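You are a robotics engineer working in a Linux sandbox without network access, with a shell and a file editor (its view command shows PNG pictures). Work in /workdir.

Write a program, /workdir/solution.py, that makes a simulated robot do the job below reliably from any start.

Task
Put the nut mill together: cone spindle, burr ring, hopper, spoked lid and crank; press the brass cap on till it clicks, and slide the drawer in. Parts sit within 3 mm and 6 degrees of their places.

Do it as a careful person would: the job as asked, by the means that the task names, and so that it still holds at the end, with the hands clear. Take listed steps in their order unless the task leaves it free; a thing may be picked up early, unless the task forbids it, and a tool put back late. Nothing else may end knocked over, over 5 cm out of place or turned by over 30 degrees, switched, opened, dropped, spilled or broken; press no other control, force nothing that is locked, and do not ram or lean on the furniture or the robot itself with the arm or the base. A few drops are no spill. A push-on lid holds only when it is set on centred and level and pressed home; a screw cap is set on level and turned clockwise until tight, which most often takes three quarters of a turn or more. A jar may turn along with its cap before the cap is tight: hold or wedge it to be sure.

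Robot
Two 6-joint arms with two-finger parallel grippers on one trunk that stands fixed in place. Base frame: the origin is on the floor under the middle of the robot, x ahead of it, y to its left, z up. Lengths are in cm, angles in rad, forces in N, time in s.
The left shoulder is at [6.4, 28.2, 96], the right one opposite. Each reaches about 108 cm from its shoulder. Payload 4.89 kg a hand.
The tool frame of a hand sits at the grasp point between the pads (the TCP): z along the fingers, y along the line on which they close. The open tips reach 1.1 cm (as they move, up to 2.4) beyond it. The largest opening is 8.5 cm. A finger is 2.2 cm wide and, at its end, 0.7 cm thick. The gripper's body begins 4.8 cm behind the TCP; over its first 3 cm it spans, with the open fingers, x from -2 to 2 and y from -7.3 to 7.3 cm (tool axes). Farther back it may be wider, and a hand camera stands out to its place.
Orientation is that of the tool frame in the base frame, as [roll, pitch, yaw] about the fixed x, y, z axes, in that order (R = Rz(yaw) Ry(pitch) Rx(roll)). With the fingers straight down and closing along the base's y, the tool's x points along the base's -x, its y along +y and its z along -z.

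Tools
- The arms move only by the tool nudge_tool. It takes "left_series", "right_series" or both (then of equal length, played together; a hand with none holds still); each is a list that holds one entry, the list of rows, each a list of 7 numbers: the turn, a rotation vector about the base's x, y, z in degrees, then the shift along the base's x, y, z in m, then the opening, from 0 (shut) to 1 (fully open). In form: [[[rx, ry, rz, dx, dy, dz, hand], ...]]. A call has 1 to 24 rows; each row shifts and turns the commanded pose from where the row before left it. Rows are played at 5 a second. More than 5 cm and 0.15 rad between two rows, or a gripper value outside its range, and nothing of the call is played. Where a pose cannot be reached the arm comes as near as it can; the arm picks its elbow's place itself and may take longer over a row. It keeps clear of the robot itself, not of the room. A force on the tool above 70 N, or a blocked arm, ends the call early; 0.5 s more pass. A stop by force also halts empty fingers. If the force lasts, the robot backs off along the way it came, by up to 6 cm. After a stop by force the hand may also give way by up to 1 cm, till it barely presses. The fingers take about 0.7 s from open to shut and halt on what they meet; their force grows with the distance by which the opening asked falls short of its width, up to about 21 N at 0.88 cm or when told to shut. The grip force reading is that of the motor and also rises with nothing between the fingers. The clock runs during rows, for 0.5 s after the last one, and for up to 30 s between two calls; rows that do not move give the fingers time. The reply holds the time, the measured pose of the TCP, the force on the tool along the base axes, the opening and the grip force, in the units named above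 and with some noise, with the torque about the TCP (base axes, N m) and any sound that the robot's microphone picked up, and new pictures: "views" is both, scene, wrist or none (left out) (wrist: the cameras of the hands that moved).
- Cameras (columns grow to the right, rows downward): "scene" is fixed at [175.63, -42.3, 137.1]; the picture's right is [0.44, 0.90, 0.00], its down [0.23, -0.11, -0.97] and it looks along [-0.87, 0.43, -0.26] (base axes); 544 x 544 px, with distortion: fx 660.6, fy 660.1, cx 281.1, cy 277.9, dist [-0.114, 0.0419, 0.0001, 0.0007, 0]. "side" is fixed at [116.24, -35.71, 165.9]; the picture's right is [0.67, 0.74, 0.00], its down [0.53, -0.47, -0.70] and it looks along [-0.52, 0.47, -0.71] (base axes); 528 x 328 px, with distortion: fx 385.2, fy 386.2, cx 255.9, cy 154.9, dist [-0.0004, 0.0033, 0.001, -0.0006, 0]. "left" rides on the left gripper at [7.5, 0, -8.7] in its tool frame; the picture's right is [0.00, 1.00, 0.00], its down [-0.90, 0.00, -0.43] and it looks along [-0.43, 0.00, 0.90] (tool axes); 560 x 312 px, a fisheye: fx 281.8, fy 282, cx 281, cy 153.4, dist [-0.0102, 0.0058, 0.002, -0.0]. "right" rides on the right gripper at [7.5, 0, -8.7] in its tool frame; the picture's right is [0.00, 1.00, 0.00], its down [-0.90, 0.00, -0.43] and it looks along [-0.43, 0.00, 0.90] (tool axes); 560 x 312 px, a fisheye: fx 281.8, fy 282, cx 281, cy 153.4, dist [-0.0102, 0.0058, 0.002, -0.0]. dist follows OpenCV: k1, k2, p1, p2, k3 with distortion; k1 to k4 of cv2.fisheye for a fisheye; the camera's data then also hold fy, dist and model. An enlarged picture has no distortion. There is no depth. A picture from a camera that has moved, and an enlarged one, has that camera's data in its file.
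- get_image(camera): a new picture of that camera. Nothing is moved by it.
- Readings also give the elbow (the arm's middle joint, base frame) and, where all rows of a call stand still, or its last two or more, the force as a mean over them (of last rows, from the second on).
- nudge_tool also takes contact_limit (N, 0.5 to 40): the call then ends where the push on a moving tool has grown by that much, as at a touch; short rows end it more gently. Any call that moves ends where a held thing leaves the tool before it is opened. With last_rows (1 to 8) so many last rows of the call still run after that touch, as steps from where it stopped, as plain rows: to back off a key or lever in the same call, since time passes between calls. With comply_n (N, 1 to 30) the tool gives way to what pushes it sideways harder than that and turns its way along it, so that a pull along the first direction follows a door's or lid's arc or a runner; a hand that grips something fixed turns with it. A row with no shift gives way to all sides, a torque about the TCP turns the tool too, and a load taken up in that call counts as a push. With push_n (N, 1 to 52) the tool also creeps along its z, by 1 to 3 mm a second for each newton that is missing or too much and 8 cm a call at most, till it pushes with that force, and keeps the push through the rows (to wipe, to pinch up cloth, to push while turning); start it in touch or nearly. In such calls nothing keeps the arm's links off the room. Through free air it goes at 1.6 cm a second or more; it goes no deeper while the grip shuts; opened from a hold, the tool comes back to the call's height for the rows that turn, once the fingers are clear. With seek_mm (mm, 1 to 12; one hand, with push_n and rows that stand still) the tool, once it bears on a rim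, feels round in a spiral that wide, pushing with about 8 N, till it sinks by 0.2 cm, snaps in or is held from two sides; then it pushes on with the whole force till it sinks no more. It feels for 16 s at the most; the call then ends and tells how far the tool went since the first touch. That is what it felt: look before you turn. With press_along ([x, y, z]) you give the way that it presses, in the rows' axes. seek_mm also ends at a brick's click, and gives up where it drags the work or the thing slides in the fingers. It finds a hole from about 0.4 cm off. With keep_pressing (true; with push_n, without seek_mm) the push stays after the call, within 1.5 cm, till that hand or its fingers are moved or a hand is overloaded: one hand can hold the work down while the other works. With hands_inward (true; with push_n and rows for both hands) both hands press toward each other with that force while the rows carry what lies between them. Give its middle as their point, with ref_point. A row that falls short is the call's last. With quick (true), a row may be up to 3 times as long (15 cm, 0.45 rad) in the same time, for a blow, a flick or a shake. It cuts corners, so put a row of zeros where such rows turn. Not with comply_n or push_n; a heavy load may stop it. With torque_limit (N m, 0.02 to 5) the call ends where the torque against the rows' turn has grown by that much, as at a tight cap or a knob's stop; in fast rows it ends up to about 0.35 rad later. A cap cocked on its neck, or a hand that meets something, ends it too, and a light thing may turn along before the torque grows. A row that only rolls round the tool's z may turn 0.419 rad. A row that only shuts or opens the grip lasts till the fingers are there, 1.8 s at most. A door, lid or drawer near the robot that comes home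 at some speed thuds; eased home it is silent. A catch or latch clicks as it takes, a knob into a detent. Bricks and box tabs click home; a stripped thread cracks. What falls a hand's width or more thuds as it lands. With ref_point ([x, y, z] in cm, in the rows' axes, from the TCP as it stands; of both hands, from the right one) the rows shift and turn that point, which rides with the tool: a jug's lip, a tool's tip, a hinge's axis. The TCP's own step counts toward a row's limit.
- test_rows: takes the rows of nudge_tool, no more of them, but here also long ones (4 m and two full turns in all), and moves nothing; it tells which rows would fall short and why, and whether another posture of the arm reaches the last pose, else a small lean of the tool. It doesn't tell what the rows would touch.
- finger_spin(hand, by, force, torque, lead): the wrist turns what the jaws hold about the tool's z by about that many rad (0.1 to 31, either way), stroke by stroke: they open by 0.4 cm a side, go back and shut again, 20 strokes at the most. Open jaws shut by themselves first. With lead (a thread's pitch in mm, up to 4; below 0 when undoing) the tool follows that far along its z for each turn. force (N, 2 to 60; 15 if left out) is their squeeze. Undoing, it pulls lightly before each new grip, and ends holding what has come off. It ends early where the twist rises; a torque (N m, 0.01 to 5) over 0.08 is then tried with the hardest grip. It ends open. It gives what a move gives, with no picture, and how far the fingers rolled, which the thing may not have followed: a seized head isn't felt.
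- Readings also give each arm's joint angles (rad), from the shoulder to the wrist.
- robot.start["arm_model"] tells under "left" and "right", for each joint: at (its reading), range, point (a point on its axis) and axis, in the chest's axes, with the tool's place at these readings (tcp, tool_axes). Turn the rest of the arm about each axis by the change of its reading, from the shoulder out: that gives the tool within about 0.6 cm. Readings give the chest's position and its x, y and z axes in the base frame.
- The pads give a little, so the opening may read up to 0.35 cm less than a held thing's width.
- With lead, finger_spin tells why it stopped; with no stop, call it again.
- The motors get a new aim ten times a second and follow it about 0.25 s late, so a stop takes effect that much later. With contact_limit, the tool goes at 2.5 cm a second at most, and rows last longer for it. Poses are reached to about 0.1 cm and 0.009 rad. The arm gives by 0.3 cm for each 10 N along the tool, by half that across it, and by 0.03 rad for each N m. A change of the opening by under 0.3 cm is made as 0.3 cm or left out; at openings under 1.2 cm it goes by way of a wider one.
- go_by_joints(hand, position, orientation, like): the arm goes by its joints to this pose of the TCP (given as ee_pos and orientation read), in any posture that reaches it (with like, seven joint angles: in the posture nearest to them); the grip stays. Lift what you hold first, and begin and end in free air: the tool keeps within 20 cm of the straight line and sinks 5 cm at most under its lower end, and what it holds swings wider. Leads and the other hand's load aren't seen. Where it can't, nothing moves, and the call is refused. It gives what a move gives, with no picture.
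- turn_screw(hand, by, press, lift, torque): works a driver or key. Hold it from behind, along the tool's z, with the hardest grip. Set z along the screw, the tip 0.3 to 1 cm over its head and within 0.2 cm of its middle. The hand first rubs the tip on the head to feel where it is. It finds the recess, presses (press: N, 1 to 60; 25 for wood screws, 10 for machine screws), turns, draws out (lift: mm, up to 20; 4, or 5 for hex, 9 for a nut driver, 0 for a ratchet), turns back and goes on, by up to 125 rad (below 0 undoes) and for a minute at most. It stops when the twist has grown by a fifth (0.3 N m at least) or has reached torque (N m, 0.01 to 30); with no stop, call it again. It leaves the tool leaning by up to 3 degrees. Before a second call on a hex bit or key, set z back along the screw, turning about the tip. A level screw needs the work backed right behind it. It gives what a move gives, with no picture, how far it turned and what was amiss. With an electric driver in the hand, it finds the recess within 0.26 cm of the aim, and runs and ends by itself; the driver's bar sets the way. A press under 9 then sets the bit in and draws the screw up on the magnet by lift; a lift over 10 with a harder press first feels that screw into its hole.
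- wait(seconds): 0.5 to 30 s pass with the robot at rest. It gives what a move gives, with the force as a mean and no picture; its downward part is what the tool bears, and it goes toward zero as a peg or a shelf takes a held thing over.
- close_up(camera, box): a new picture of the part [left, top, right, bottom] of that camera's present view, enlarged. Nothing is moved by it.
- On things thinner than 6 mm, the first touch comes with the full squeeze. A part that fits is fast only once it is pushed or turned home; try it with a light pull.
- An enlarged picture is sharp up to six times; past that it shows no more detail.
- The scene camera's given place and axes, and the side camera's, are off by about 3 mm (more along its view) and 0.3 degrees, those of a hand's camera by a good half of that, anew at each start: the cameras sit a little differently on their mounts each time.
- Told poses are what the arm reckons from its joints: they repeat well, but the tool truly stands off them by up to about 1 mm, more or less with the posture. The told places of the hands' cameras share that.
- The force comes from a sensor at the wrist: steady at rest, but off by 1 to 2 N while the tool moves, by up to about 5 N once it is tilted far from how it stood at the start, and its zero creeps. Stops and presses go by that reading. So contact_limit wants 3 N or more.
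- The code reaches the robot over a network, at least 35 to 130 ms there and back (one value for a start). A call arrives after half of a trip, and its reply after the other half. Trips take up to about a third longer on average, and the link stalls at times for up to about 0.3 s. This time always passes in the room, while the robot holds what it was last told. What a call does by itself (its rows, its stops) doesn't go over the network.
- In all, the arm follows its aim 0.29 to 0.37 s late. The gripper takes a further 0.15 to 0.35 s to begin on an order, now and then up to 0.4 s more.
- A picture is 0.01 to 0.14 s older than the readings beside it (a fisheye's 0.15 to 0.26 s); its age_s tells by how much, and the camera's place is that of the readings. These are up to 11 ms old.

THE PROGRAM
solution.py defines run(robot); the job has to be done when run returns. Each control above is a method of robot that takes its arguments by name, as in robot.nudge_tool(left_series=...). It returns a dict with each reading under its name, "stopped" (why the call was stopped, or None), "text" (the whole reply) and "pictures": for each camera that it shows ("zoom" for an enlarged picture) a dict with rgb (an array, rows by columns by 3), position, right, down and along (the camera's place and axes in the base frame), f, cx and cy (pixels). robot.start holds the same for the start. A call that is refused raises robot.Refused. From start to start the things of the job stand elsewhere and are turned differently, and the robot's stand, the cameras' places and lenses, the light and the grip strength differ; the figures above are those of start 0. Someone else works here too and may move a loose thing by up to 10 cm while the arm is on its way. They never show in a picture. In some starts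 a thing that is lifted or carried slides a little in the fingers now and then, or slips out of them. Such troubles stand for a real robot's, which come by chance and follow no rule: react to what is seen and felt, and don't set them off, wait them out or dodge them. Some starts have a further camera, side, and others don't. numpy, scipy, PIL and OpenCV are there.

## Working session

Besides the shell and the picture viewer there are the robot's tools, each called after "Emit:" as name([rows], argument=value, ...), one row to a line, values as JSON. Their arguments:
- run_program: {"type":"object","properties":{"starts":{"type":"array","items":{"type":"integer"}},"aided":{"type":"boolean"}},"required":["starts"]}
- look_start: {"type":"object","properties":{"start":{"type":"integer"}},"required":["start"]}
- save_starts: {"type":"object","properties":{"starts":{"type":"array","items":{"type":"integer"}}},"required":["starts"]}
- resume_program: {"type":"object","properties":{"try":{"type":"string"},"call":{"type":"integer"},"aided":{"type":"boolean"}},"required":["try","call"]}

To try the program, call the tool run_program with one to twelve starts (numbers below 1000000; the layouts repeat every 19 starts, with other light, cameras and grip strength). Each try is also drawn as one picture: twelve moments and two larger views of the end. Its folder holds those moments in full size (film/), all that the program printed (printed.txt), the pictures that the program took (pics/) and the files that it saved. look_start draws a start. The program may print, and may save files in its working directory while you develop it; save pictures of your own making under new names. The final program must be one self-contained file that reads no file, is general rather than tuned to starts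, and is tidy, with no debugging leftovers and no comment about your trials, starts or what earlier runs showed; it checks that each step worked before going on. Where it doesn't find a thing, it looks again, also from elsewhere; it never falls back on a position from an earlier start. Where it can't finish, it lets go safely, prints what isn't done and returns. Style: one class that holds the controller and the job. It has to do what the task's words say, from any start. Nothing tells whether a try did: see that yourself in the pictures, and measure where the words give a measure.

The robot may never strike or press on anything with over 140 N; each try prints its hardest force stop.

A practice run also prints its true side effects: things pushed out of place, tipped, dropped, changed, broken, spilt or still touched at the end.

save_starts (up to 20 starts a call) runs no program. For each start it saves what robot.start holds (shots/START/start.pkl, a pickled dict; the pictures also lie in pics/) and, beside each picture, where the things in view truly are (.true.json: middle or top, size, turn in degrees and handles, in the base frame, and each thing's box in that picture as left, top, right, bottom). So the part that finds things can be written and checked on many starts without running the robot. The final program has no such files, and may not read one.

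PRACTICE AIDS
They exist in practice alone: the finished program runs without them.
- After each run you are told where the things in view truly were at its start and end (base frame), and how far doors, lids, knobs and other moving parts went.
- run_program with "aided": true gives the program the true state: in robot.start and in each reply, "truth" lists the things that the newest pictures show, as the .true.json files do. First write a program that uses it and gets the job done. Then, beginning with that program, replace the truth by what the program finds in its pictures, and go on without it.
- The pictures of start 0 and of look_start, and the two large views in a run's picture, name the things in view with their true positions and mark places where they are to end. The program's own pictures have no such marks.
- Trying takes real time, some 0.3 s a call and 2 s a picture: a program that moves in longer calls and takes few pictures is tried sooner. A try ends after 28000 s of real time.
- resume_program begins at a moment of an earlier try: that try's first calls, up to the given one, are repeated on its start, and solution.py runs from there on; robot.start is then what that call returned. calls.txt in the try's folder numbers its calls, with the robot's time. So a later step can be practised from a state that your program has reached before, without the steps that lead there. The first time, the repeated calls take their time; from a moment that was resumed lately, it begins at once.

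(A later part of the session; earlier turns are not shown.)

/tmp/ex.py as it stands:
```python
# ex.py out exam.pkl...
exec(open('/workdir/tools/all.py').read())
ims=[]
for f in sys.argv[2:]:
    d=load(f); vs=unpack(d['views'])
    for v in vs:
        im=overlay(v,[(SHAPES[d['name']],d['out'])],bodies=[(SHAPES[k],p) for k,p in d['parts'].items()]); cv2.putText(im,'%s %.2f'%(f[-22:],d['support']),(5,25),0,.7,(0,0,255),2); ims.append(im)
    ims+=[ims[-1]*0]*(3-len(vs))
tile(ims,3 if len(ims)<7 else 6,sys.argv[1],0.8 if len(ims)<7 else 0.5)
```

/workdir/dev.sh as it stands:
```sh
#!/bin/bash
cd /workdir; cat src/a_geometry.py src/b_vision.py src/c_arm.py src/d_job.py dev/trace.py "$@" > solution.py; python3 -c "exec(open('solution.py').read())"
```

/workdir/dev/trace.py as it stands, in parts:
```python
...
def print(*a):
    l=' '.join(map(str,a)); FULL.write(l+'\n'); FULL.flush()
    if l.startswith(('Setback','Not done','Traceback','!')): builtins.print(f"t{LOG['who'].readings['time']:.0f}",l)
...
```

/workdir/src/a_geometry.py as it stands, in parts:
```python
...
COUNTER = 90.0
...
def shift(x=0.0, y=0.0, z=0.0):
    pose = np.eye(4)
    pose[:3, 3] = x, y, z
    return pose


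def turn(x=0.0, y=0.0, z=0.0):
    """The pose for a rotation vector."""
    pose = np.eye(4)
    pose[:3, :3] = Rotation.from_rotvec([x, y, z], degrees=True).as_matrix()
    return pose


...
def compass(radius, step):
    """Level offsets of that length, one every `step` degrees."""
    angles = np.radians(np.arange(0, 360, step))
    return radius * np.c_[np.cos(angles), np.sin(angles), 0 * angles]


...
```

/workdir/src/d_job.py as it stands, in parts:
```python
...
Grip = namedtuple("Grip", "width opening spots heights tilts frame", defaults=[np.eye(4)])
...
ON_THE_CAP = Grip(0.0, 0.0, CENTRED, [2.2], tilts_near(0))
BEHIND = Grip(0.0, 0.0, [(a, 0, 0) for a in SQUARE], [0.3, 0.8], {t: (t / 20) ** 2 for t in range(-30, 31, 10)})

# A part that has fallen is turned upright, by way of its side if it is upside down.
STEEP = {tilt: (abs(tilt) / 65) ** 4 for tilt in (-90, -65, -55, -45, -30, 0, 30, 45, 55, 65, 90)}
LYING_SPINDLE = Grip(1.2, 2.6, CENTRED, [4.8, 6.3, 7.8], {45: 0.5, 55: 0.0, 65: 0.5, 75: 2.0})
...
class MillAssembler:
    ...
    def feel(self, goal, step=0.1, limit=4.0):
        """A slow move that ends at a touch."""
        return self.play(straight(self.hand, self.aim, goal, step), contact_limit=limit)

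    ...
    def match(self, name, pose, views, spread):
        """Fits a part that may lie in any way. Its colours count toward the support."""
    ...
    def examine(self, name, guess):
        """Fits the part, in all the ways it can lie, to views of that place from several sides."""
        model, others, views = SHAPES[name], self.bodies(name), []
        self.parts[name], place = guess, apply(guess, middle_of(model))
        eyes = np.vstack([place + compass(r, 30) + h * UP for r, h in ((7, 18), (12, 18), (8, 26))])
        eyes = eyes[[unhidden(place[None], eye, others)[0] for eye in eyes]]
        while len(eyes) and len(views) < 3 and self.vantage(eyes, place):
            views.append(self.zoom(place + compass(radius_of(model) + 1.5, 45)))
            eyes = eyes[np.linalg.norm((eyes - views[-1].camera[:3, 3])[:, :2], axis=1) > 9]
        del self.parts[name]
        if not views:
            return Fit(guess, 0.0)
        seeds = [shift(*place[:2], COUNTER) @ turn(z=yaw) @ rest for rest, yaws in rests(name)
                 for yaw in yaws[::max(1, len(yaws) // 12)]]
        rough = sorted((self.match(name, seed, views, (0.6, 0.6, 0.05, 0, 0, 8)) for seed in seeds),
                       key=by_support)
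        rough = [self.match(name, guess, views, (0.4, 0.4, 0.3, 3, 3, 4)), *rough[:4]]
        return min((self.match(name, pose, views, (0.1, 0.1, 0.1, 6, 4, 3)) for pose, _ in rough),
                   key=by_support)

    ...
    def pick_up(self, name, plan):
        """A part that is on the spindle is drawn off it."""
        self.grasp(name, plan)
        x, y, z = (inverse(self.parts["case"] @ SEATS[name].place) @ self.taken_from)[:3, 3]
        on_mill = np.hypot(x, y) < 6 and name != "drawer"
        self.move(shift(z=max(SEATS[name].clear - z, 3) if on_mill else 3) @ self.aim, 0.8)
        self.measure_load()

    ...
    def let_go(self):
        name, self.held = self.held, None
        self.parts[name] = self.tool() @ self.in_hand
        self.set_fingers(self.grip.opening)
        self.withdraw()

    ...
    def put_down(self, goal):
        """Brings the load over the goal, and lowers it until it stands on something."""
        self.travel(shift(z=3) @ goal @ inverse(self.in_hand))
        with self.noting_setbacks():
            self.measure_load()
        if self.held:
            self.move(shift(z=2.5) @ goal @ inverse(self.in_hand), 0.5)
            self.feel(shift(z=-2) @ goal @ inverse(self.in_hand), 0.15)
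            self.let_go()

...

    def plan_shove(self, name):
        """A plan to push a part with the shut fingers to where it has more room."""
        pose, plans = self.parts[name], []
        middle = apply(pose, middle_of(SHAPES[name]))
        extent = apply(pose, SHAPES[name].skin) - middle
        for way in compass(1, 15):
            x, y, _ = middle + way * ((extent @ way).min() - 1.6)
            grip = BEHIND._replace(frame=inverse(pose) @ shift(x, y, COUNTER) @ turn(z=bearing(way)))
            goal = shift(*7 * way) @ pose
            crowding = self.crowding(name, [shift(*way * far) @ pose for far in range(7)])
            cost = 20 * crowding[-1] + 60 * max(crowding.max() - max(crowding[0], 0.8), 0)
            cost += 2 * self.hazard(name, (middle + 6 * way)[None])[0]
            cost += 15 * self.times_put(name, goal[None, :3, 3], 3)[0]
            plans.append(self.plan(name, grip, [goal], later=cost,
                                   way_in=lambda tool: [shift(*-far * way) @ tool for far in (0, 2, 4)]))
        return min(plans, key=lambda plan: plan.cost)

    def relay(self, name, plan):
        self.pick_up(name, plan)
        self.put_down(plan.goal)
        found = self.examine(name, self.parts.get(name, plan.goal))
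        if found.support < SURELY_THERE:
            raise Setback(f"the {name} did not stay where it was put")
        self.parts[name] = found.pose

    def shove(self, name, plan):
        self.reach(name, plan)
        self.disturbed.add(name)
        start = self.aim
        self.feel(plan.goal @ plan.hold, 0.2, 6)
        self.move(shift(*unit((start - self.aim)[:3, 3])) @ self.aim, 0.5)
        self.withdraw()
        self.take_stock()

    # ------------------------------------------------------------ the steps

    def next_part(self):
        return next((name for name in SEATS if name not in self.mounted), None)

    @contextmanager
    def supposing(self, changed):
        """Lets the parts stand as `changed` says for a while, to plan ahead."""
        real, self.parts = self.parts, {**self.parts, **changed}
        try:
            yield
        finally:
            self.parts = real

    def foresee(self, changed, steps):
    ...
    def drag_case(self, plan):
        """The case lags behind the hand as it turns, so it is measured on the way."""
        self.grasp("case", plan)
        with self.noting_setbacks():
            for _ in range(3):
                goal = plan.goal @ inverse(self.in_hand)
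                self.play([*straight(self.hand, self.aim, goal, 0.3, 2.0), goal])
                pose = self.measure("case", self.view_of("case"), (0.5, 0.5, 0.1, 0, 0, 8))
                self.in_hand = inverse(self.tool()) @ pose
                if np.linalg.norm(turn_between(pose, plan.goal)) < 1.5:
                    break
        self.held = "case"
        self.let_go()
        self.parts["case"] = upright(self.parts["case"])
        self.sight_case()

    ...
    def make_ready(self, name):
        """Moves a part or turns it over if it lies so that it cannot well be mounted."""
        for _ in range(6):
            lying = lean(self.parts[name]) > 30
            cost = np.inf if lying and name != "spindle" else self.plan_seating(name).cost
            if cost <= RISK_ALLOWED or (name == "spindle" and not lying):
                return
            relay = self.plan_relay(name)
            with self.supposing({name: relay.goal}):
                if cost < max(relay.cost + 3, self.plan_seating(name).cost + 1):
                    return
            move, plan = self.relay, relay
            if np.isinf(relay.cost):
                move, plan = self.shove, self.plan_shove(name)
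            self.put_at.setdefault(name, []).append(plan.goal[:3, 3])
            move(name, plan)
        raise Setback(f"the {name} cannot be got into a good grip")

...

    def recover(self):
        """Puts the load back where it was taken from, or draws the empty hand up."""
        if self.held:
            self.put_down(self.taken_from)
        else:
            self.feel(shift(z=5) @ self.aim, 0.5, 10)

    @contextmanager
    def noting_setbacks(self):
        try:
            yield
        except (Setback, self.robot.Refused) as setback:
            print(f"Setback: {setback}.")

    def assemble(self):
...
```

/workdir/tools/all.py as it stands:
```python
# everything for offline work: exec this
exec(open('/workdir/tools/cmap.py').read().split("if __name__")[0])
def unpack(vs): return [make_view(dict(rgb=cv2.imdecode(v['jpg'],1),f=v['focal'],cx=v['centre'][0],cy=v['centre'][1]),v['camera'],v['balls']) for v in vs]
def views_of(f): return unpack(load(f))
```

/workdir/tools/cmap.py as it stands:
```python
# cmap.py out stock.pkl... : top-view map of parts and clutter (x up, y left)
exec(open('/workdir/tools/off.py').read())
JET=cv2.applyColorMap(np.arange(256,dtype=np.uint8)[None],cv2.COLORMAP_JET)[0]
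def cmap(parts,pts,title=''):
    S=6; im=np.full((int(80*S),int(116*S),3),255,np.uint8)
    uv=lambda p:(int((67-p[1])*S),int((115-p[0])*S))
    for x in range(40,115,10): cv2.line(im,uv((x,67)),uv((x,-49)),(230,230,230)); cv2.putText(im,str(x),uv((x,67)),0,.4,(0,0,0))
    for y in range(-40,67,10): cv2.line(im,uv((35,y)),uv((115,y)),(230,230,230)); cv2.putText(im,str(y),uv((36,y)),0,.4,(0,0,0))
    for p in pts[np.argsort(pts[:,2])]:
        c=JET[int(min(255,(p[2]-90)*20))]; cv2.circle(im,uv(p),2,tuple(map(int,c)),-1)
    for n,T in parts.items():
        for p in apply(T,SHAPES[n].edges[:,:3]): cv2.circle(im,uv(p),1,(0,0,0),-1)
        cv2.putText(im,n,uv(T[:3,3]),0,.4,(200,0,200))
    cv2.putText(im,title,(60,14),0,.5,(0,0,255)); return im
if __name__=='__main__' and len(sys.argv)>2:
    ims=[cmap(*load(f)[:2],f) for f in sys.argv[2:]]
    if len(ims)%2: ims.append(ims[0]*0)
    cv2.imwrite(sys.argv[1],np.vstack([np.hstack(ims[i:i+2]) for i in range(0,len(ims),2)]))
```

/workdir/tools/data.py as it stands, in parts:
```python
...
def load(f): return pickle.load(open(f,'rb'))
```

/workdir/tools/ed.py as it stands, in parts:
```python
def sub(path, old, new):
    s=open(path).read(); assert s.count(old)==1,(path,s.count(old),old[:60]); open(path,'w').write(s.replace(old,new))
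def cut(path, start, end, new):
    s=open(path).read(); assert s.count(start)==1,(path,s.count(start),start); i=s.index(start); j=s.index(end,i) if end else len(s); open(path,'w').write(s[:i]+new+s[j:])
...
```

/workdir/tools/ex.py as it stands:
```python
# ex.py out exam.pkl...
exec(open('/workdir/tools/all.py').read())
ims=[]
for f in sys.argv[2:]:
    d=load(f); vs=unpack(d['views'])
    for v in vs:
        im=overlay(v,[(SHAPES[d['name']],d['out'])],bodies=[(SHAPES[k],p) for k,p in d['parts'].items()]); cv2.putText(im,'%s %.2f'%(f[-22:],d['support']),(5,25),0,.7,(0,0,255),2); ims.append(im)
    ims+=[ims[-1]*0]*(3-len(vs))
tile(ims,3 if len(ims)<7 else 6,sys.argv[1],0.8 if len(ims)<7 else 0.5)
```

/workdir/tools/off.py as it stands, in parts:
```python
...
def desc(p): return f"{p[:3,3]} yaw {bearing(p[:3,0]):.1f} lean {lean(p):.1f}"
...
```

```bash
cd /workdir && cat dev/trace.py dev/drop.py tools/ed.py tools/sum.sh
```

```text
import pickle, time, traceback
np.set_printoptions(precision=2, suppress=True, linewidth=170)
NAMES={'nut mill case':'case','cone spindle':'spindle','burr ring':'ring','hopper':'hopper','spoked lid':'lid','crank':'crank','mill drawer':'drawer','brass cap':'cap','spindle block':'block'}
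def topose(n,t):
    T=turn(z=t['yaw']-(90 if n in('case','drawer','ring') else 0));T[:3,3]=t['centre'];T[2,3]=t['foot_top_z'][0]
    if n=='crank':T[:3,3]-=4.05*T[:3,0]
    if n=='drawer':T[:3,3]-=1.85*T[:3,0]
    return T
def desc(p): return f"{p[:3,3]} yaw {bearing(p[:3,0]):.1f} lean {lean(p):.1f}"
_fit=fit; LOG=dict(n=0,who=None,on=False)
def fit(model,pose,views,spread,frame=None,bodies=()):
    r=_fit(model,pose,views,spread,frame,bodies)
    name=next((n for n in SHAPES if SHAPES[n] is model),'other')
    if 'mute' in LOG: LOG['mute'].append(views)
    elif len(views)==5: print(f'   far {name} {r.support:.2f}')
    else:
        LOG['n']+=1
        print(f"   fit{LOG['n']:03d} {name} sup {r.support:.2f} {desc(r.pose)} d {r.pose[:3,3]-pose[:3,3]} r {turn_between(pose,r.pose)}")
        vs=[dict(camera=v.camera,focal=v.focal,centre=v.centre,balls=v.balls,jpg=cv2.imencode('.jpg',np.clip(np.exp(v.light)-20,0,255).astype(np.uint8))[1] if not hasattr(LOG['who'],'raw') else LOG['who'].raw[id(v.light)]) for v in views]
        pickle.dump(dict(name=name,pose=pose,views=vs,spread=spread,frame=frame,bodies=[(next((n for n in SHAPES if SHAPES[n] is m),'other'),p) for m,p in bodies],out=r.pose,support=r.support,tool=LOG['who'].tool(),opening=LOG['who'].readings[LOG['who'].hand+'_opening']),open(f"fit{LOG['n']:03d}.pkl",'wb'))
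    return r
def pack(vs): return [dict(camera=v.camera,focal=v.focal,centre=v.centre,balls=v.balls,jpg=LOG['who'].raw[id(v.light)]) for v in vs]
_make_view=make_view
def make_view(picture,camera,balls):
    v=_make_view(picture,camera,balls); LOG['who'].raw[id(v.light)]=cv2.imencode('.png',picture['rgb'])[1]; return v
class Traced(MillAssembler):
    def __init__(s,robot):
        super().__init__(robot); LOG['who']=s; s.raw={}; s.truth={}; s.note(robot.start)
    def note(s,rep):
        tr=rep.get('truth')
        if tr:
            for t in (tr['things'] if isinstance(tr,dict) else tr):
                if t['name'] in NAMES: s.truth[NAMES[t['name']]]=topose(NAMES[t['name']],t)
    def play(s,tools,**o):
        h0=s.heard; held=s.held
        try: r=super().play(tools,**o)
        except Setback:
            p=s.tool()@s.in_hand; print(f"!SLIP {held} at {desc(p)} case {s.parts['case'][:2,3] if 'case' in s.parts else ''} heard {s.heard[len(h0):]}"); raise
        L=s.readings; h=s.hand
        if r or 'push_n' in o: print(f"   t{L['time']:.0f} {list(o.values())} stop={r and r[8:].replace('the force on the tool changed by as much as was asked','touch').split(';')[0]} p {s.tool()[:3,3]} off {s.tool()[:3,3]-tools[-1][:3,3]} F {L[h+'_contact_force']} T {L[h+'_wrist_torque']} op {L[h+'_opening']}")
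        if r and 'short' in r: print('!SHORT',L['text'][:300].replace('\n',' '),L[h+'_joint angles'],'aim',tools[-1][:3,3],'head',bearing(s.tool()[:3,1])+90,'tilt',np.degrees(np.arcsin(s.tool()[2,0])))
        if s.heard!=h0: print('   >> heard',s.heard)
        return r
    def route(s,goal):
        r=super().route(goal); c,g=s.strain(r)
        if g.min()<0.6: print(f"   ROUTE gap {g.min():.1f} at row {g.argmin()}/{len(r)} held {s.held}")
        return r
    def reach(s,name,p):
        T=s.parts[name]@p.hold; G=p.goal@p.hold
        print(f"PLAN {name} t{s.readings['time']:.0f} {p.hand} head {bearing(T[:3,1])+90:.0f}->{bearing(G[:3,1])+90:.0f} tilt {np.degrees(np.arcsin(T[2,0])):.0f}->{np.degrees(np.arcsin(G[2,0])):.0f} cost {p.cost:.1f} goal {desc(p.goal)}")
        super().reach(name,p)
    def inspect(s,name,spread):
        super().inspect(name,spread); o=s.off_place(name,DRAWER_HOME if name=='drawer' else SEATS[name].place); print('SEAT',name,o[:3,3],round(lean(o),1))
    def examine(s,name,guess):
        LOG['mute']=[]; r=super().examine(name,guess); got=LOG.pop('mute')
        if got:
            s.ne=getattr(s,'ne',0)+1; pickle.dump(dict(name=name,guess=guess,parts=dict(s.parts),out=r.pose,support=r.support,views=pack(got[0])),open(f'exam{s.ne}.pkl','wb'))
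        print('EXAM',getattr(s,'ne',0),name,'guess',desc(guess),'-> %.2f'%r.support,desc(r.pose)); return r
    def survey(s):
        vs=super().survey(); s.ns=getattr(s,'ns',0)+1
        pickle.dump([dict(camera=v.camera,focal=v.focal,centre=v.centre,balls=v.balls,jpg=s.raw[id(v.light)]) for v in vs],open(f'survey{s.ns}.pkl','wb')); return vs
    def take_stock(s):
        t=time.process_time()
        try: super().take_stock()
        finally: s.after_stock(t)
    def after_stock(s,t):
        print('STOCK cpu',round(time.process_time()-t,1),'t',s.readings['time'],{h:e[:3,3] for h,e in s.camera_error.items()})
        for n,p in s.parts.items(): print('  ',n,desc(p))
        pickle.dump((s.parts,s.clutter.data,s.camera_error,s.mounted,s.work_area),open(f'stock{s.ns}.pkl','wb'))
SETBACKS_ALLOWED=4
import builtins
FULL=open('log.txt','w'); BRIEF=[]
def print(*a):
    l=' '.join(map(str,a)); FULL.write(l+'\n'); FULL.flush()
    if l.startswith(('Setback','Not done','Traceback','!')): builtins.print(f"t{LOG['who'].readings['time']:.0f}",l)
def run(robot):
    try: Traced(robot).assemble()
    except Exception: print('Traceback '+traceback.format_exc()[-900:])
# induced drops: the fingers open during a carry
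import random
_travel=Traced.travel
def dtravel(s,goal):
    if not hasattr(s,'rng'):
        s.rng=random.Random(int(abs(s.robot.start['left_ee_pos'][0]*1000))+DROPSEED); s.todrop=set(s.rng.sample(DROPS,min(len(DROPS),NDROPS)))
    if s.held in s.todrop:
        s.todrop.discard(s.held); r=s.route(goal)
        mill=s.parts['case'][:2,3]; far=[i for i in range(len(r)) if np.linalg.norm(apply(r[i]@s.in_hand,middle_of(SHAPES[s.held]))[:2]-mill)>DROPFAR]
        i=s.rng.choice(far) if far else 0
        s.play([*r[:i+1],r[i]])
        if DROPTILT and s.rng.random()<0.7:
            c=shift(*apply(s.aim@s.in_hand,middle_of(SHAPES[s.held])))
            s.move(shift(z=2)@c@turn(*s.aim[:3,1]*DROPTILT*s.rng.choice((-1,1)))@inverse(c)@s.aim)
        n,s.held=s.held,None; s.set_fingers(s.finger_gap()+1.2); s.held=n; s.set_fingers(0.0)
    _travel(s,goal)
Traced.travel=dtravel
SETBACKS_ALLOWED=6
def sub(path, old, new):
    s=open(path).read(); assert s.count(old)==1,(path,s.count(old),old[:60]); open(path,'w').write(s.replace(old,new))
def cut(path, start, end, new):
    s=open(path).read(); assert s.count(start)==1,(path,s.count(start),start); i=s.index(start); j=s.index(end,i) if end else len(s); open(path,'w').write(s[:i]+new+s[j:])
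A,B,C,D=['/workdir/src/%s.py'%n for n in ('a_geometry','b_vision','c_arm','d_job')]
#!/bin/bash
# compact summary of run logs
for d in "$@"; do echo "== $d"; grep -E "PLAN|ROUTE|EXAM|SEAT|Setback|heard|stop=|Trace|Not done|^!" $d/log.txt | sed -E 's/ goal .*//; s/ \(.*hand\): / /; s/ p \[[^]]*\]//; s/ T \[.*//; s/(\.[0-9]{2})[0-9]+/\1/g; s/ +/ /g' | cut -c1-110; done
```

```bash
cd /workdir && cp -r src src_c7 && python3 - <<'E'
exec(open('tools/ed.py').read())
cut(D,'BEHIND = Grip(','\n# A part that has fallen','')
cut(D,'    def plan_shove(self, name):','    def relay(self, name, plan):','')
cut(D,'    def shove(self, name, plan):','    # ------------------------------------------------------------ the steps','')
sub(D,'''            move, plan = self.relay, relay
            if np.isinf(relay.cost):
                move, plan = self.shove, self.plan_shove(name)
            self.put_at.setdefault(name, []).append(plan.goal[:3, 3])
            move(name, plan)
''','''            self.relay(name, relay)
''')
sub(D,'''    def relay(self, name, plan):
        self.pick_up(name, plan)
''','''    def relay(self, name, plan):
        """Sets a part down somewhere else and checks how it lies there."""
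        self.put_at.setdefault(name, []).append(plan.goal[:3, 3])
        self.pick_up(name, plan)
''')
cut(D,'    def recover(self):','    @contextmanager\n    def noting_setbacks','''    def recover(self):
        """Draws an empty hand up. A load is put back where it was taken from, or if there is no
        way to that place, it is set down on what lies below it."""
        if not self.held:
            self.feel(shift(z=5) @ self.aim, 0.5, 10)
        for _ in range(3):
            if self.held:
                with self.noting_setbacks():
                    self.put_down(self.taken_from)
        if self.held:
            self.feel(shift(z=COUNTER - self.aim[2, 3]) @ self.aim, 0.3)
            self.let_go()

''')
sub(D,'''            for _ in range(3):
                with self.noting_setbacks():
                    self.recover()
                    break
''','''            with self.noting_setbacks():
                self.recover()
''')
E
./dev.sh; rm -f log.txt; grep -n "shove\|BEHIND" src/*.py; python3 tools/ex.py /tmp/m.png runs/026_start32/exam2.pkl runs/026_start32/exam5.pkl
```

```text
(no output)
```

View /tmp/m.png

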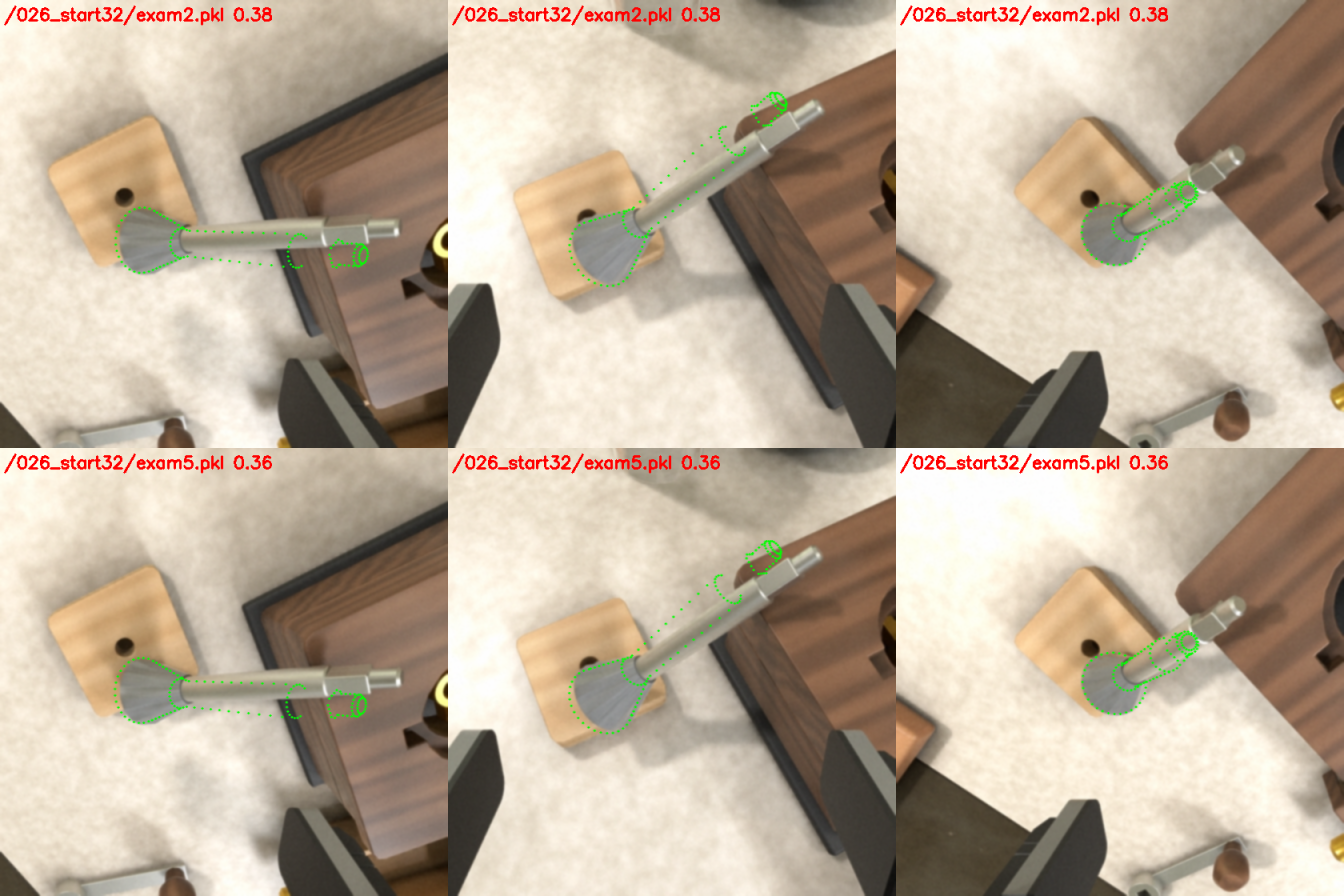

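```bash
cd /workdir && cat tools/ex.py; sed -n 1,80p tools/all.py
```

```text
# ex.py out exam.pkl...
exec(open('/workdir/tools/all.py').read())
ims=[]
for f in sys.argv[2:]:
    d=load(f); vs=unpack(d['views'])
    for v in vs:
        im=overlay(v,[(SHAPES[d['name']],d['out'])],bodies=[(SHAPES[k],p) for k,p in d['parts'].items()]); cv2.putText(im,'%s %.2f'%(f[-22:],d['support']),(5,25),0,.7,(0,0,255),2); ims.append(im)
    ims+=[ims[-1]*0]*(3-len(vs))
tile(ims,3 if len(ims)<7 else 6,sys.argv[1],0.8 if len(ims)<7 else 0.5)
# everything for offline work: exec this
exec(open('/workdir/tools/cmap.py').read().split("if __name__")[0])
def unpack(vs): return [make_view(dict(rgb=cv2.imdecode(v['jpg'],1),f=v['focal'],cx=v['centre'][0],cy=v['centre'][1]),v['camera'],v['balls']) for v in vs]
def views_of(f): return unpack(load(f))
```

```bash
cd /workdir && cat src/b_vision.py
```

```text
# ---------------------------------------------------------------- measuring a part in pictures

# camera: its pose (x right, y down, z ahead). light: log of the colours. edges: per pixel, the
# edge's strength (0 to 1) times the cosine and sine of twice its normal's angle.
View = namedtuple("View", "camera focal centre light edges faint balls")
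Fit = namedtuple("Fit", "pose support")


def by_support(found):
    """A key that sorts the best fit first."""
    return -found.support


def nearest(views, pose):
    return sorted(views, key=lambda view: np.linalg.norm((view.camera - pose)[:3, 3]))[:5]


def make_view(picture, camera, balls):
    light = cv2.GaussianBlur(np.log(picture["rgb"].astype(np.float32) + 20), (0, 0), 1.1)
    gx, gy = (cv2.Sobel(light, cv2.CV_32F, *order, scale=1 / 8) for order in ((1, 0), (0, 1)))
    doubled = np.dstack([(gx * gx - gy * gy).mean(axis=2), (2 * gx * gy).mean(axis=2)])
    power = np.linalg.norm(doubled, axis=2, keepdims=True)
    faint = max(2.5 * np.sqrt(np.median(power)), 0.006)
    ahead = apply(inverse(camera), balls[:, :3])[:, 2] > balls[:, 3]
    return View(camera, picture["f"], np.array([picture["cx"], picture["cy"]]), light,
                (doubled / (power + faint ** 2)).astype(np.float32), faint, balls[ahead])


def project(view, points):
    local = apply(inverse(view.camera), points)
    return view.centre + view.focal * local[..., :2] / np.maximum(local[..., 2:], 0.1)


def in_frame(view, pixels):
    return ((pixels > 4) & (pixels < np.array(view.light.shape[1::-1]) - 5)).all(axis=-1)


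def sample(image, pixels, border=cv2.BORDER_CONSTANT):
    return cv2.remap(image, pixels.astype(np.float32), None, cv2.INTER_LINEAR, borderMode=border)


def chroma(light):
    return np.diff(light, axis=-1)


def colour_likeness(found, wanted):
    return np.exp(-((found - wanted) ** 2).sum(axis=-1) / (2 * 0.16 ** 2))


def moved(frame, change):
    """The motion for a shift and a turn along the frame's axes."""
    return frame @ shift(*change[:3]) @ turn(*change[3:]) @ inverse(frame)


def sight(view, edges, pose, frame):
    """Pixels and normals of edge samples, and how far each way of moving shifts them across."""
    points, tangents = apply(pose, edges[:, :3]), edges[:, 3:] @ pose[:3, :3].T
    pixels = project(view, points)
    normals = unit(project(view, points + 0.01 * tangents) - pixels) @ [[0, 1], [-1, 0]]
    slopes = [((project(view, apply(moved(frame, 0.01 * way), points)) - pixels) * normals).sum(1)
              for way in np.eye(6)]
    return pixels, normals, np.transpose(slopes) / 0.01


def samples_in_view(model, pose, view, bodies):
    edges = seen_edges(model, pose, view.camera[:3, 3], bodies, view.balls)
    points = apply(pose, edges[:, :3])
    end_on = np.abs((unit(points - view.camera[:3, 3]) * (edges[:, 3:] @ pose[:3, :3].T)).sum(1))
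    return edges[in_frame(view, project(view, points)) & (end_on < 0.97)]


def best_on_grid(pose, frame, reach, view, edges):
    """Tries a grid of changes up to `reach`. Returns the best one and the reach left after it."""
    _, normals, slopes = sight(view, edges, pose, frame)
    rate = np.percentile(np.abs(slopes), 95, axis=0) + 1e-6
    step = 2.0
    while np.prod(2 * np.round(rate * reach / step) + 1) > 9000:
        step *= 1.1
    counts = np.round(rate * reach / step).astype(int)
    axes = [np.arange(-n, n + 1) * step / r for n, r in zip(counts, rate)]
    changes = np.stack(np.meshgrid(*axes), axis=-1).reshape(-1, 6)
    turns = Rotation.from_rotvec(changes[:, 3:], degrees=True).as_matrix().transpose(0, 2, 1)
    local = inverse(frame) @ pose
    points = apply(local, edges[:, :3]) @ turns + changes[:, None, :3]
    pixels = project(view, apply(frame, points))
    ahead = project(view, apply(frame, points + 0.01 * edges[:, 3:] @ local[:3, :3].T @ turns))
    tx, ty = np.moveaxis(unit(ahead - pixels), -1, 0)
    field = sample(cv2.GaussianBlur(view.edges, (0, 0), 0.45 * step), pixels)
    score = (field[..., 0] * (ty * ty - tx * tx) - field[..., 1] * 2 * tx * ty).mean(axis=1)
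    score *= 1 - 0.1 * ((changes / (reach + 1e-6)) ** 2).sum(axis=1)
    return changes[score.argmax()], np.minimum(reach, 1.3 * step / rate)


def nearest_edges(view, pixels, normals, window):
    """For each sample, the offset of the likeliest edge along its normal, and its weight."""
    across = np.arange(-int(2.5 * window) - 2, int(2.5 * window) + 3)
    tangents = normals @ [[0, 1], [-1, 0]]
    middle = pixels[:, None] + normals[:, None] * across[:, None]
    profile = np.mean([sample(view.light, middle + tangents[:, None] * t, cv2.BORDER_REPLICATE)
                       for t in (-2, 0, 2)], axis=0)
    slope = np.sqrt((np.gradient(profile, axis=1) ** 2).mean(axis=2))
    before, here, after = slope[:, :-2], slope[:, 1:-1], slope[:, 2:]
    offsets = across[1:-1] + 0.5 * (after - before) / np.maximum(2 * here - before - after, 1e-6)
    weights = (here >= before) & (here > after)
    weights = weights * here ** 2 / (here ** 2 + view.faint ** 2)
    weights *= np.exp(-0.5 * (offsets / window) ** 2)
    pick = np.arange(len(pixels)), (weights * here ** 0.3).argmax(axis=1)
    return np.clip(offsets[pick], across[0], across[-1]), weights[pick]


def refine(model, pose, views, spread, frame, bodies, change):
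    """Draws the model onto the nearest edges, beginning with that change of its pose."""
    for slack in (3, 3, 2, 2, 1.4, 1.4, 1, 1, 1):
        now, about = moved(frame, change) @ pose, shift(*(frame[:3, :3] @ change[:3])) @ frame
        if slack in (3, 1.4):
            seen = [(view, samples_in_view(model, now, view, bodies)) for view in views]
            seen = [(view, edges) for view, edges in seen if len(edges) >= 12]
        if not seen:
            return Fit(pose, 0.0)
        normal, wish, found = np.diag(spread ** -2), -change / spread ** 2, []
        for view, edges in seen:
            pixels, normals, slopes = sight(view, edges, now, about)
            per_cm = np.median(np.linalg.norm(slopes[:, :3], axis=1))
            window = max(1.3, 0.025 * per_cm)
            offsets, weights = nearest_edges(view, pixels, normals, slack * window)
            found.append(weights)
            weighted = slopes.T * weights * min(1, 60 / len(edges)) / window ** 2
            normal, wish = normal + weighted @ slopes, wish + weighted @ offsets
        change = change + np.linalg.solve(normal, wish)
    return Fit(moved(frame, change) @ pose, float(np.minimum(np.concatenate(found) / 0.6, 1).mean()))


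def fit(model, pose, views, spread, frame=None, bodies=()):
    """Fits a part's pose to the edges in the views.

    spread: how far off the given pose may well be along and about the axes of `frame`, which is
    the part's own if left out. bodies: what else may hide it. The support is the share of the
    model's edges that is found in the pictures. A pose far off has to have clearly more of it.
    """
    frame = pose if frame is None else frame
    spread = np.array(spread, float) + 1e-4
    change, reach = np.zeros(6), 2.5 * spread
    near = refine(model, pose, views, spread, frame, bodies, change)
    for _ in range(2):
        now = moved(frame, change) @ pose
        edges = samples_in_view(model, now, views[0], bodies)
        if len(edges) < 12:
            return near
        step, reach = best_on_grid(now, shift(*(frame[:3, :3] @ change[:3])) @ frame, reach,
                                   views[0], edges[::1 + len(edges) // 150])
        change += step
    far = refine(model, pose, views, spread, frame, bodies, change)
    return far if far.support > near.support + 0.03 else near


def paint_likeness(model, pose, views, bodies=()):
    """How well the part's colours agree with the views, from 0 to 1; None if none is seen."""
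    points, found = apply(pose, model.paint[:, :3]), []
    for view in views:
        pixels = project(view, points)
        seen = in_frame(view, pixels)
        seen &= unhidden(points, view.camera[:3, 3], [(model, pose), *bodies], view.balls)
        colours = chroma(sample(view.light, pixels[None])[0])
        found += list(colour_likeness(colours, model.paint[:, 3:])[seen])
    return float(np.mean(found)) if found else None


# ---------------------------------------------------------------- finding things on the counter

CELL = 0.2
AREA = Box(np.array([36.0, -48.0]), np.array([114.0, 66.0]))
CELLS = tuple(np.round((AREA.high - AREA.low) / CELL).astype(int))
Layer = namedtuple("Layer", "edges colours counts")


def flatten(view, bodies):
    """A view from above, ready to be fused: its edges with their angles in the base frame, its
    colours, and where neither the hand nor one of the bodies is in the way."""
    free = np.ones(view.light.shape[:2], np.float32)
    depths = apply(inverse(view.camera), view.balls[:, :3])[:, 2]
    for pixel, radius, depth in zip(project(view, view.balls[:, :3]), view.balls[:, 3], depths):
        cv2.circle(free, pixel.astype(int), int(1.15 * view.focal * radius / depth + 4), 0, -1)
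    for model, pose in bodies:
        corners = np.stack(np.meshgrid(*zip(*model.bounds)), axis=-1).reshape(-1, 3)
        hull = cv2.convexHull(project(view, apply(pose, corners)).astype(np.int32))
        cv2.fillConvexPoly(free, hull, 0)
    angle = 2 * np.radians(bearing(view.camera[:3, 0]))
    to_base = np.float32([[np.cos(angle), np.sin(angle)], [np.sin(angle), -np.cos(angle)]])
    edges = cv2.GaussianBlur(view.edges, (0, 0), 1.0) @ to_base
    return view, np.dstack([edges, chroma(view.light)]) * free[..., None], free


def cell_grid(height):
    """Maps a cell's (column, row, 1) to its place. Below the counter, the cells grow with depth."""
    scale = max(1, 1 - height / 40)
    x, y = (AREA.low + AREA.high + scale * (AREA.low - AREA.high)) / 2
    return np.array([[scale * CELL, 0, x], [0, scale * CELL, y], [0, 0, COUNTER + height], [0, 0, 1]])


def fuser(flat_views):
    """Gives a function that lays the views over each other at a height above the counter.
    Edges add up only at their true height."""
    @lru_cache(maxsize=None)
    def layer(height):
        sums, counts = np.zeros((*CELLS[::-1], 4), np.float32), np.zeros(CELLS[::-1], np.float32)
        for view, image, free in flat_views:
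            lens = np.c_[view.focal * np.eye(3)[:, :2], [*view.centre, 1]]
            warp = lens @ inverse(view.camera)[:3] @ cell_grid(height)
            for source, total in ((image, sums), (free, counts)):
                total += cv2.warpPerspective(source, warp, CELLS,
                                             flags=cv2.INTER_LINEAR | cv2.WARP_INVERSE_MAP)
        return Layer(sums[..., :2] / (counts[..., None] + 0.3),
                     sums[..., 2:] / (counts[..., None] + 1e-3), counts)
    return layer


def search(layer, model, rest, yaws, count=5, near=None):
    """The likeliest poses of a part that lies as `rest` but for its place and yaw.
    near: a pose around which it is more likely."""
    overhead = 500 * UP
    edges = seen_edges(model, rest, overhead)
    edges = edges[np.abs(edges[:, 3:] @ rest[2, :3]) < 0.7]
    paint = model.paint[unhidden(apply(rest, model.paint[:, :3]), overhead, [(model, rest)])]
    edges, paint = edges[::1 + len(edges) // 110], paint[::1 + len(paint) // 24]
    (columns, rows), pad = CELLS, 75

    @lru_cache(maxsize=None)
    def edge_map(height, way):
        doubled = -np.float32([np.cos(way * np.pi / 6), np.sin(way * np.pi / 6)])
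        return np.pad(layer(height).edges @ doubled, pad)

    @lru_cache(maxsize=None)
    def colour_map(height, wanted):
        return np.pad(colour_likeness(layer(height).colours, np.float32(wanted)), pad)

    def response(kind, point, key):
        j, i = pad + np.round(point[:2] / CELL).astype(int)
        return kind(round(2 * point[2]) / 2, key)[i:i + rows, j:j + columns]

    best, best_yaw = np.full((rows, columns), -1.0), np.zeros((rows, columns))
    for yaw in yaws:
        pose = turn(z=yaw) @ rest
        form, colour = np.zeros((2, rows, columns), np.float32)
        for point, tangent in zip(apply(pose, edges[:, :3]), edges[:, 3:] @ pose[:3, :3].T):
            form += response(edge_map, point, round(bearing(tangent) / 15) % 12)
        for point, wanted in zip(apply(pose, paint[:, :3]), paint[:, 3:]):
            colour += response(colour_map, point, tuple(wanted))
        score = form / len(edges) * (0.2 + 0.8 * colour / len(paint))
        best_yaw[score > best] = yaw
        best = np.maximum(best, score)
    if near is not None:
        places = AREA.low + CELL * np.dstack(np.meshgrid(range(columns), range(rows)))
        best *= 1 + np.exp(-(np.linalg.norm(places - near[:2, 3], axis=2) / 15) ** 2)
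    found = []
    for _ in range(count):
        i, j = np.unravel_index(best.argmax(), best.shape)
        place = AREA.low + CELL * np.array([j, i])
        found.append(shift(*place, COUNTER) @ turn(z=best_yaw[i, j]) @ rest)
        cv2.circle(best, (int(j), int(i)), int(2.5 / CELL), -1, -1)
    return found


def raised_points(flat_views, layer):
    """Points of whatever stands on the counter: edges on whose height several views agree."""
    heights = np.r_[-90, -60, -40, -25, -15, -8, -3, np.arange(0, 13, 0.5)]
    voxels = []
    for view, image, _ in flat_views:
        v, u = 2 * np.array(np.nonzero(np.linalg.norm(image[::2, ::2, :2], axis=2) > 0.3))
        if not 0 < len(u) < 32000:
            continue
        own = image[v, u, :2]
        rays = np.c_[(np.c_[u, v] - view.centre) / view.focal, u * 0 + 1] @ view.camera[:3, :3].T
        eye, scores, points = view.camera[:3, 3], [], []
        for height in heights:
            points.append(eye + rays * ((COUNTER + height - eye[2]) / rays[:, 2:]))
            grid = cell_grid(height)
            cells = ((points[-1][:, :2] - grid[:2, 2]) / grid[0, 0])[None]
            count = sample(layer(height).counts, cells)[0]
            others = sample(layer(height).edges, cells)[0] * (count[:, None] + 0.3) - own
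            scores.append((others * unit(own)).sum(axis=1) / (count + 0.5) * (count > 1.5))
        scores = np.array(scores)
        level = (scores - 0.006 * np.maximum(heights, 0)[:, None]).argmax(axis=0)
        pick = level, np.arange(len(u))
        apart = np.abs(heights[:, None] - heights[level]) > 2
        sure = (heights[level] >= 1) & (scores[pick] > 0.2)
        sure &= scores[pick] > 1.35 * (scores * apart).max(axis=0)
        voxels.append(np.unique(np.round(np.array(points)[pick][sure] / 0.5), axis=0) * 0.5)
    voxels, votes = np.unique(np.vstack(voxels), axis=0, return_counts=True)
    return voxels[votes >= 3]


def solid_things(points):
    """Drops specks and lone straight lines, which shadows, glints and the floor give rise to."""
    tree = cKDTree(points)
    count, labels = connected_components(tree.sparse_distance_matrix(tree, 1.3), directed=False)
    groups = [points[labels == label] for label in range(count)]
    return np.vstack([points[:0]] + [group for group in groups if len(group) >= 20
                                     and np.linalg.eigvalsh(np.cov(group[:, :2].T))[0] > 0.5 ** 2])
```

```bash
cd /workdir && cat > /tmp/t.py <<'E'
exec(open('/workdir/tools/all.py').read())
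import time
for f in ('runs/026_start32/exam2.pkl','runs/026_start32/exam5.pkl'):
    d=load(f); vs=unpack(d['views']); J=MillAssembler.__new__(MillAssembler); J.parts=d['parts']; name=d['name']; guess=d['guess']
    t=time.time()
    r=[J.match(name,guess@turn(*way),vs,(0.4,0.4,0.3,3,3,4)) for way in [(0,0,0),*compass(10,60)]]
    print([round(x.support,2) for x in r],time.time()-t)
    r=[J.match(name,p,vs,(0.1,0.1,0.1,6,4,3)) for p,_ in r]
    print([round(x.support,2) for x in r],desc(min(r,key=by_support).pose))
E
timeout 500 python3 -u /tmp/t.py
```

```text
[0.36, 0.41, 0.77, 0.77, 0.38, 0.29, 0.32] 6.774316072463989
[0.38, 0.42, 0.77, 0.78, 0.38, 0.33, 0.32] [69.98 18.48 92.23] yaw -89.3 lean 49.3
[0.32, 0.41, 0.76, 0.0, 0.37, 0.32, 0.33] 5.835911989212036
[0.36, 0.41, 0.76, 0.0, 0.37, 0.32, 0.33] [69.96 18.44 92.19] yaw -86.3 lean 49.1
```

```bash
cd /workdir && python3 - <<'E'
exec(open('tools/ed.py').read())
sub(D,'''        rough = [self.match(name, guess, views, (0.4, 0.4, 0.3, 3, 3, 4)), *rough[:4]]
''','''        rocked = sorted((self.match(name, guess @ turn(*by), views, (0.4, 0.4, 0.3, 3, 3, 4))
                         for by in [(0, 0, 0), *compass(10, 60)]), key=by_support)
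        rough = rocked[:2] + rough[:4]
''')
E
./dev.sh; rm -f log.txt
```

```text
(no output)
```

Emit:
run_program(starts=[100,101,102,103,104,105,106,107,108,109])

```text
start 100: the simulator could not run this start; take another

start 101: the simulator could not run this start; take another

start 102: the simulator could not run this start; take another

start 103: the program ran to its end; ended at 1263 s after 447 calls; force stops 0; side effects: none; picture: runs/027_start103/film.png
truly, at the start (base frame, cm): nut mill case middle [75.7, -3.6, 94.2], turned 93.0 degrees; cone spindle middle [80.5, 15.8, 97.1], turned -61.0 degrees; burr ring middle [61.8, -1.5, 91.2], turned 138.0 degrees; hopper middle [77.8, -21.8, 92.7], turned -17.0 degrees; spoked lid middle [64.1, -18.4, 91.3], turned 170.0 degrees; crank middle [67.1, 25.3, 92.0], turned 124.0 degrees; mill drawer middle [66.2, 11.2, 92.2], turned 97.0 degrees; brass cap middle [59.7, 34.4, 90.9], turned -179.0 degrees
truly, at the end (base frame, cm): nut mill case middle [75.7, -3.5, 94.2], turned -157.0 degrees; cone spindle middle [75.6, -3.5, 101.7], turned -67.0 degrees; burr ring middle [75.7, -3.5, 98.5], turned -157.0 degrees; hopper middle [75.7, -3.4, 101.2], turned -25.0 degrees; spoked lid middle [75.6, -3.4, 104.6], turned 166.0 degrees; crank middle [79.7, 29.1, 91.4], turned -141.0 degrees; mill drawer middle [62.8, 17.8, 92.2], turned 98.0 degrees; brass cap middle [59.7, 34.4, 90.9], turned -179.0 degrees
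truly, parts that move: kitchen scale tare button slides from 0 (shut) to 2 (open) mm: -0 at the start, -0 to -0 on the way, -0 at the end
t502 !SLIP crank at [69.26 21.9  93.06] yaw 124.1 lean 0.2 case [75.67 -3.38] heard 
t502 Setback: the crank slipped out of the fingers.
t696 !SLIP crank at [69.32 21.95 93.07] yaw 124.3 lean 1.2 case [75.64 -3.31] heard 
t696 Setback: the crank slipped out of the fingers.
t974 Setback: the spindle is not where it was.
t985 !SLIP crank at [76.66 29.5  93.82] yaw -179.3 lean 1.2 case [91.66 46.71] heard thud
t985 Setback: the crank slipped out of the fingers.
t1224 Setback: the crank is not to be seen.
t1263 Not done: mounting the crank, mounting the cap, mounting the drawer, shutting the drawer

start 104: the program ran to its end; ended at 623 s after 270 calls; force stops 0; side effects: none; picture: runs/027_start104/film.png
truly, at the start (base frame, cm): nut mill case middle [64.0, 2.0, 94.2], turned -90.0 degrees; cone spindle middle [70.0, 15.8, 97.1], turned -125.0 degrees; burr ring middle [47.1, -0.5, 91.2], turned 124.0 degrees; hopper middle [59.7, -11.7, 92.7], turned -166.0 degrees; spoked lid middle [52.8, -26.5, 91.3], turned 95.0 degrees; crank middle [63.5, 31.9, 92.0], turned 58.0 degrees; mill drawer middle [54.2, 16.8, 92.2], turned -88.0 degrees; brass cap middle [50.4, 30.1, 90.9], turned -65.0 degrees; spindle block middle [70.0, 15.8, 90.9], turned -125.0 degrees
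truly, at the end (base frame, cm): nut mill case middle [64.0, 2.0, 94.2], turned -90.0 degrees; cone spindle middle [64.0, 2.0, 101.7], turned -90.0 degrees; burr ring middle [64.0, 2.0, 98.5], turned 90.0 degrees; hopper middle [64.0, 1.9, 101.2], turned -165.0 degrees; spoked lid middle [64.0, 1.9, 104.6], turned 90.0 degrees; crank middle [64.0, 6.2, 107.8], turned 90.0 degrees; mill drawer middle [61.5, 2.0, 93.2], turned -90.0 degrees; brass cap middle [64.0, 2.0, 108.3], turned -64.0 degrees
truly, parts that move: hanging ring turns from -80 (shut) to 80 (open) degrees: -0 at the start, -0 to -0 on the way, -0 at the end; kitchen scale tare button slides from 0 (shut) to 2 (open) mm: -0 at the start, -0 to -0 on the way, -0 at the end

start 105: the simulator could not run this start; take another

start 106: the program ran to its end; ended at 795 s after 333 calls; force stops 0; side effects: none; picture: runs/027_start106/film.png
truly, at the start (base frame, cm): nut mill case middle [60.4, -3.0, 94.2], turned 172.0 degrees; cone spindle middle [77.8, 7.6, 97.1], turned -92.0 degrees; burr ring middle [75.9, -6.2, 91.2], turned -103.0 degrees; hopper middle [71.8, -22.8, 92.7], turned -62.0 degrees; spoked lid middle [55.2, -22.6, 91.3], turned -40.0 degrees; crank middle [68.8, 27.6, 92.0], turned 30.0 degrees; mill drawer middle [59.6, 12.4, 92.2], turned -81.0 degrees; brass cap middle [63.3, 35.5, 90.9], turned 74.0 degrees
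truly, at the end (base frame, cm): nut mill case middle [60.4, -3.0, 94.2], turned 172.0 degrees; cone spindle middle [60.4, -3.0, 101.7], turned -101.0 degrees; burr ring middle [60.4, -3.0, 98.5], turned 172.0 degrees; hopper middle [60.4, -3.0, 101.2], turned -69.0 degrees; spoked lid middle [60.4, -2.9, 104.6], turned -38.0 degrees; crank middle [56.3, -2.1, 107.8], turned 169.0 degrees; mill drawer middle [60.8, -0.5, 93.2], turned 172.0 degrees; brass cap middle [60.3, -2.9, 108.3], turned 80.0 degrees
truly, parts that move: hanging ring turns from -80 (shut) to 80 (open) degrees: -0 at the start, -0 to -0 on the way, -0 at the end; kitchen scale tare button slides from 0 (shut) to 2 (open) mm: -0 at the start, -0 to -0 on the way, -0 at the end
t319 Setback: the lid is not where it was.

start 107: the simulator could not run this start; take another

start 108: the program ran to its end; ended at 841 s after 338 calls; force stops 0; side effects: none; picture: runs/027_start108/film.png
truly, at the start (base frame, cm): nut mill case middle [63.9, 4.7, 94.2], turned -93.0 degrees; cone spindle middle [72.0, 17.2, 97.1], turned -95.0 degrees; burr ring middle [49.4, -7.3, 91.2], turned 117.0 degrees; hopper middle [61.3, -11.8, 92.7], turned -99.0 degrees; spoked lid middle [64.8, -26.0, 91.3], turned -157.0 degrees; crank middle [56.4, 26.7, 92.0], turned -106.0 degrees; mill drawer middle [50.2, 10.2, 92.2], turned 172.0 degrees; brass cap middle [54.6, 35.9, 90.9], turned -73.0 degrees; spindle block middle [72.0, 17.2, 90.9], turned -95.0 degrees
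truly, at the end (base frame, cm): nut mill case middle [63.9, 4.7, 94.2], turned -93.0 degrees; cone spindle middle [63.9, 4.6, 101.7], turned -93.0 degrees; burr ring middle [63.9, 4.7, 98.5], turned 87.0 degrees; hopper middle [63.8, 4.7, 101.2], turned -92.0 degrees; spoked lid middle [63.9, 4.7, 104.6], turned -152.0 degrees; crank middle [63.6, 0.4, 107.8], turned -93.0 degrees; mill drawer middle [61.3, 4.8, 93.2], turned -93.0 degrees; brass cap middle [63.9, 4.6, 108.3], turned -76.0 degrees
truly, parts that move: hanging ring turns from -80 (shut) to 80 (open) degrees: -0 at the start, -0 to -0 on the way, -0 at the end; kitchen scale tare button slides from 0 (shut) to 2 (open) mm: -0 at the start, -0 to -0 on the way, -0 at the end
t272 Setback: the hopper is not where it was.

start 109: the simulator could not run this start; take another
```

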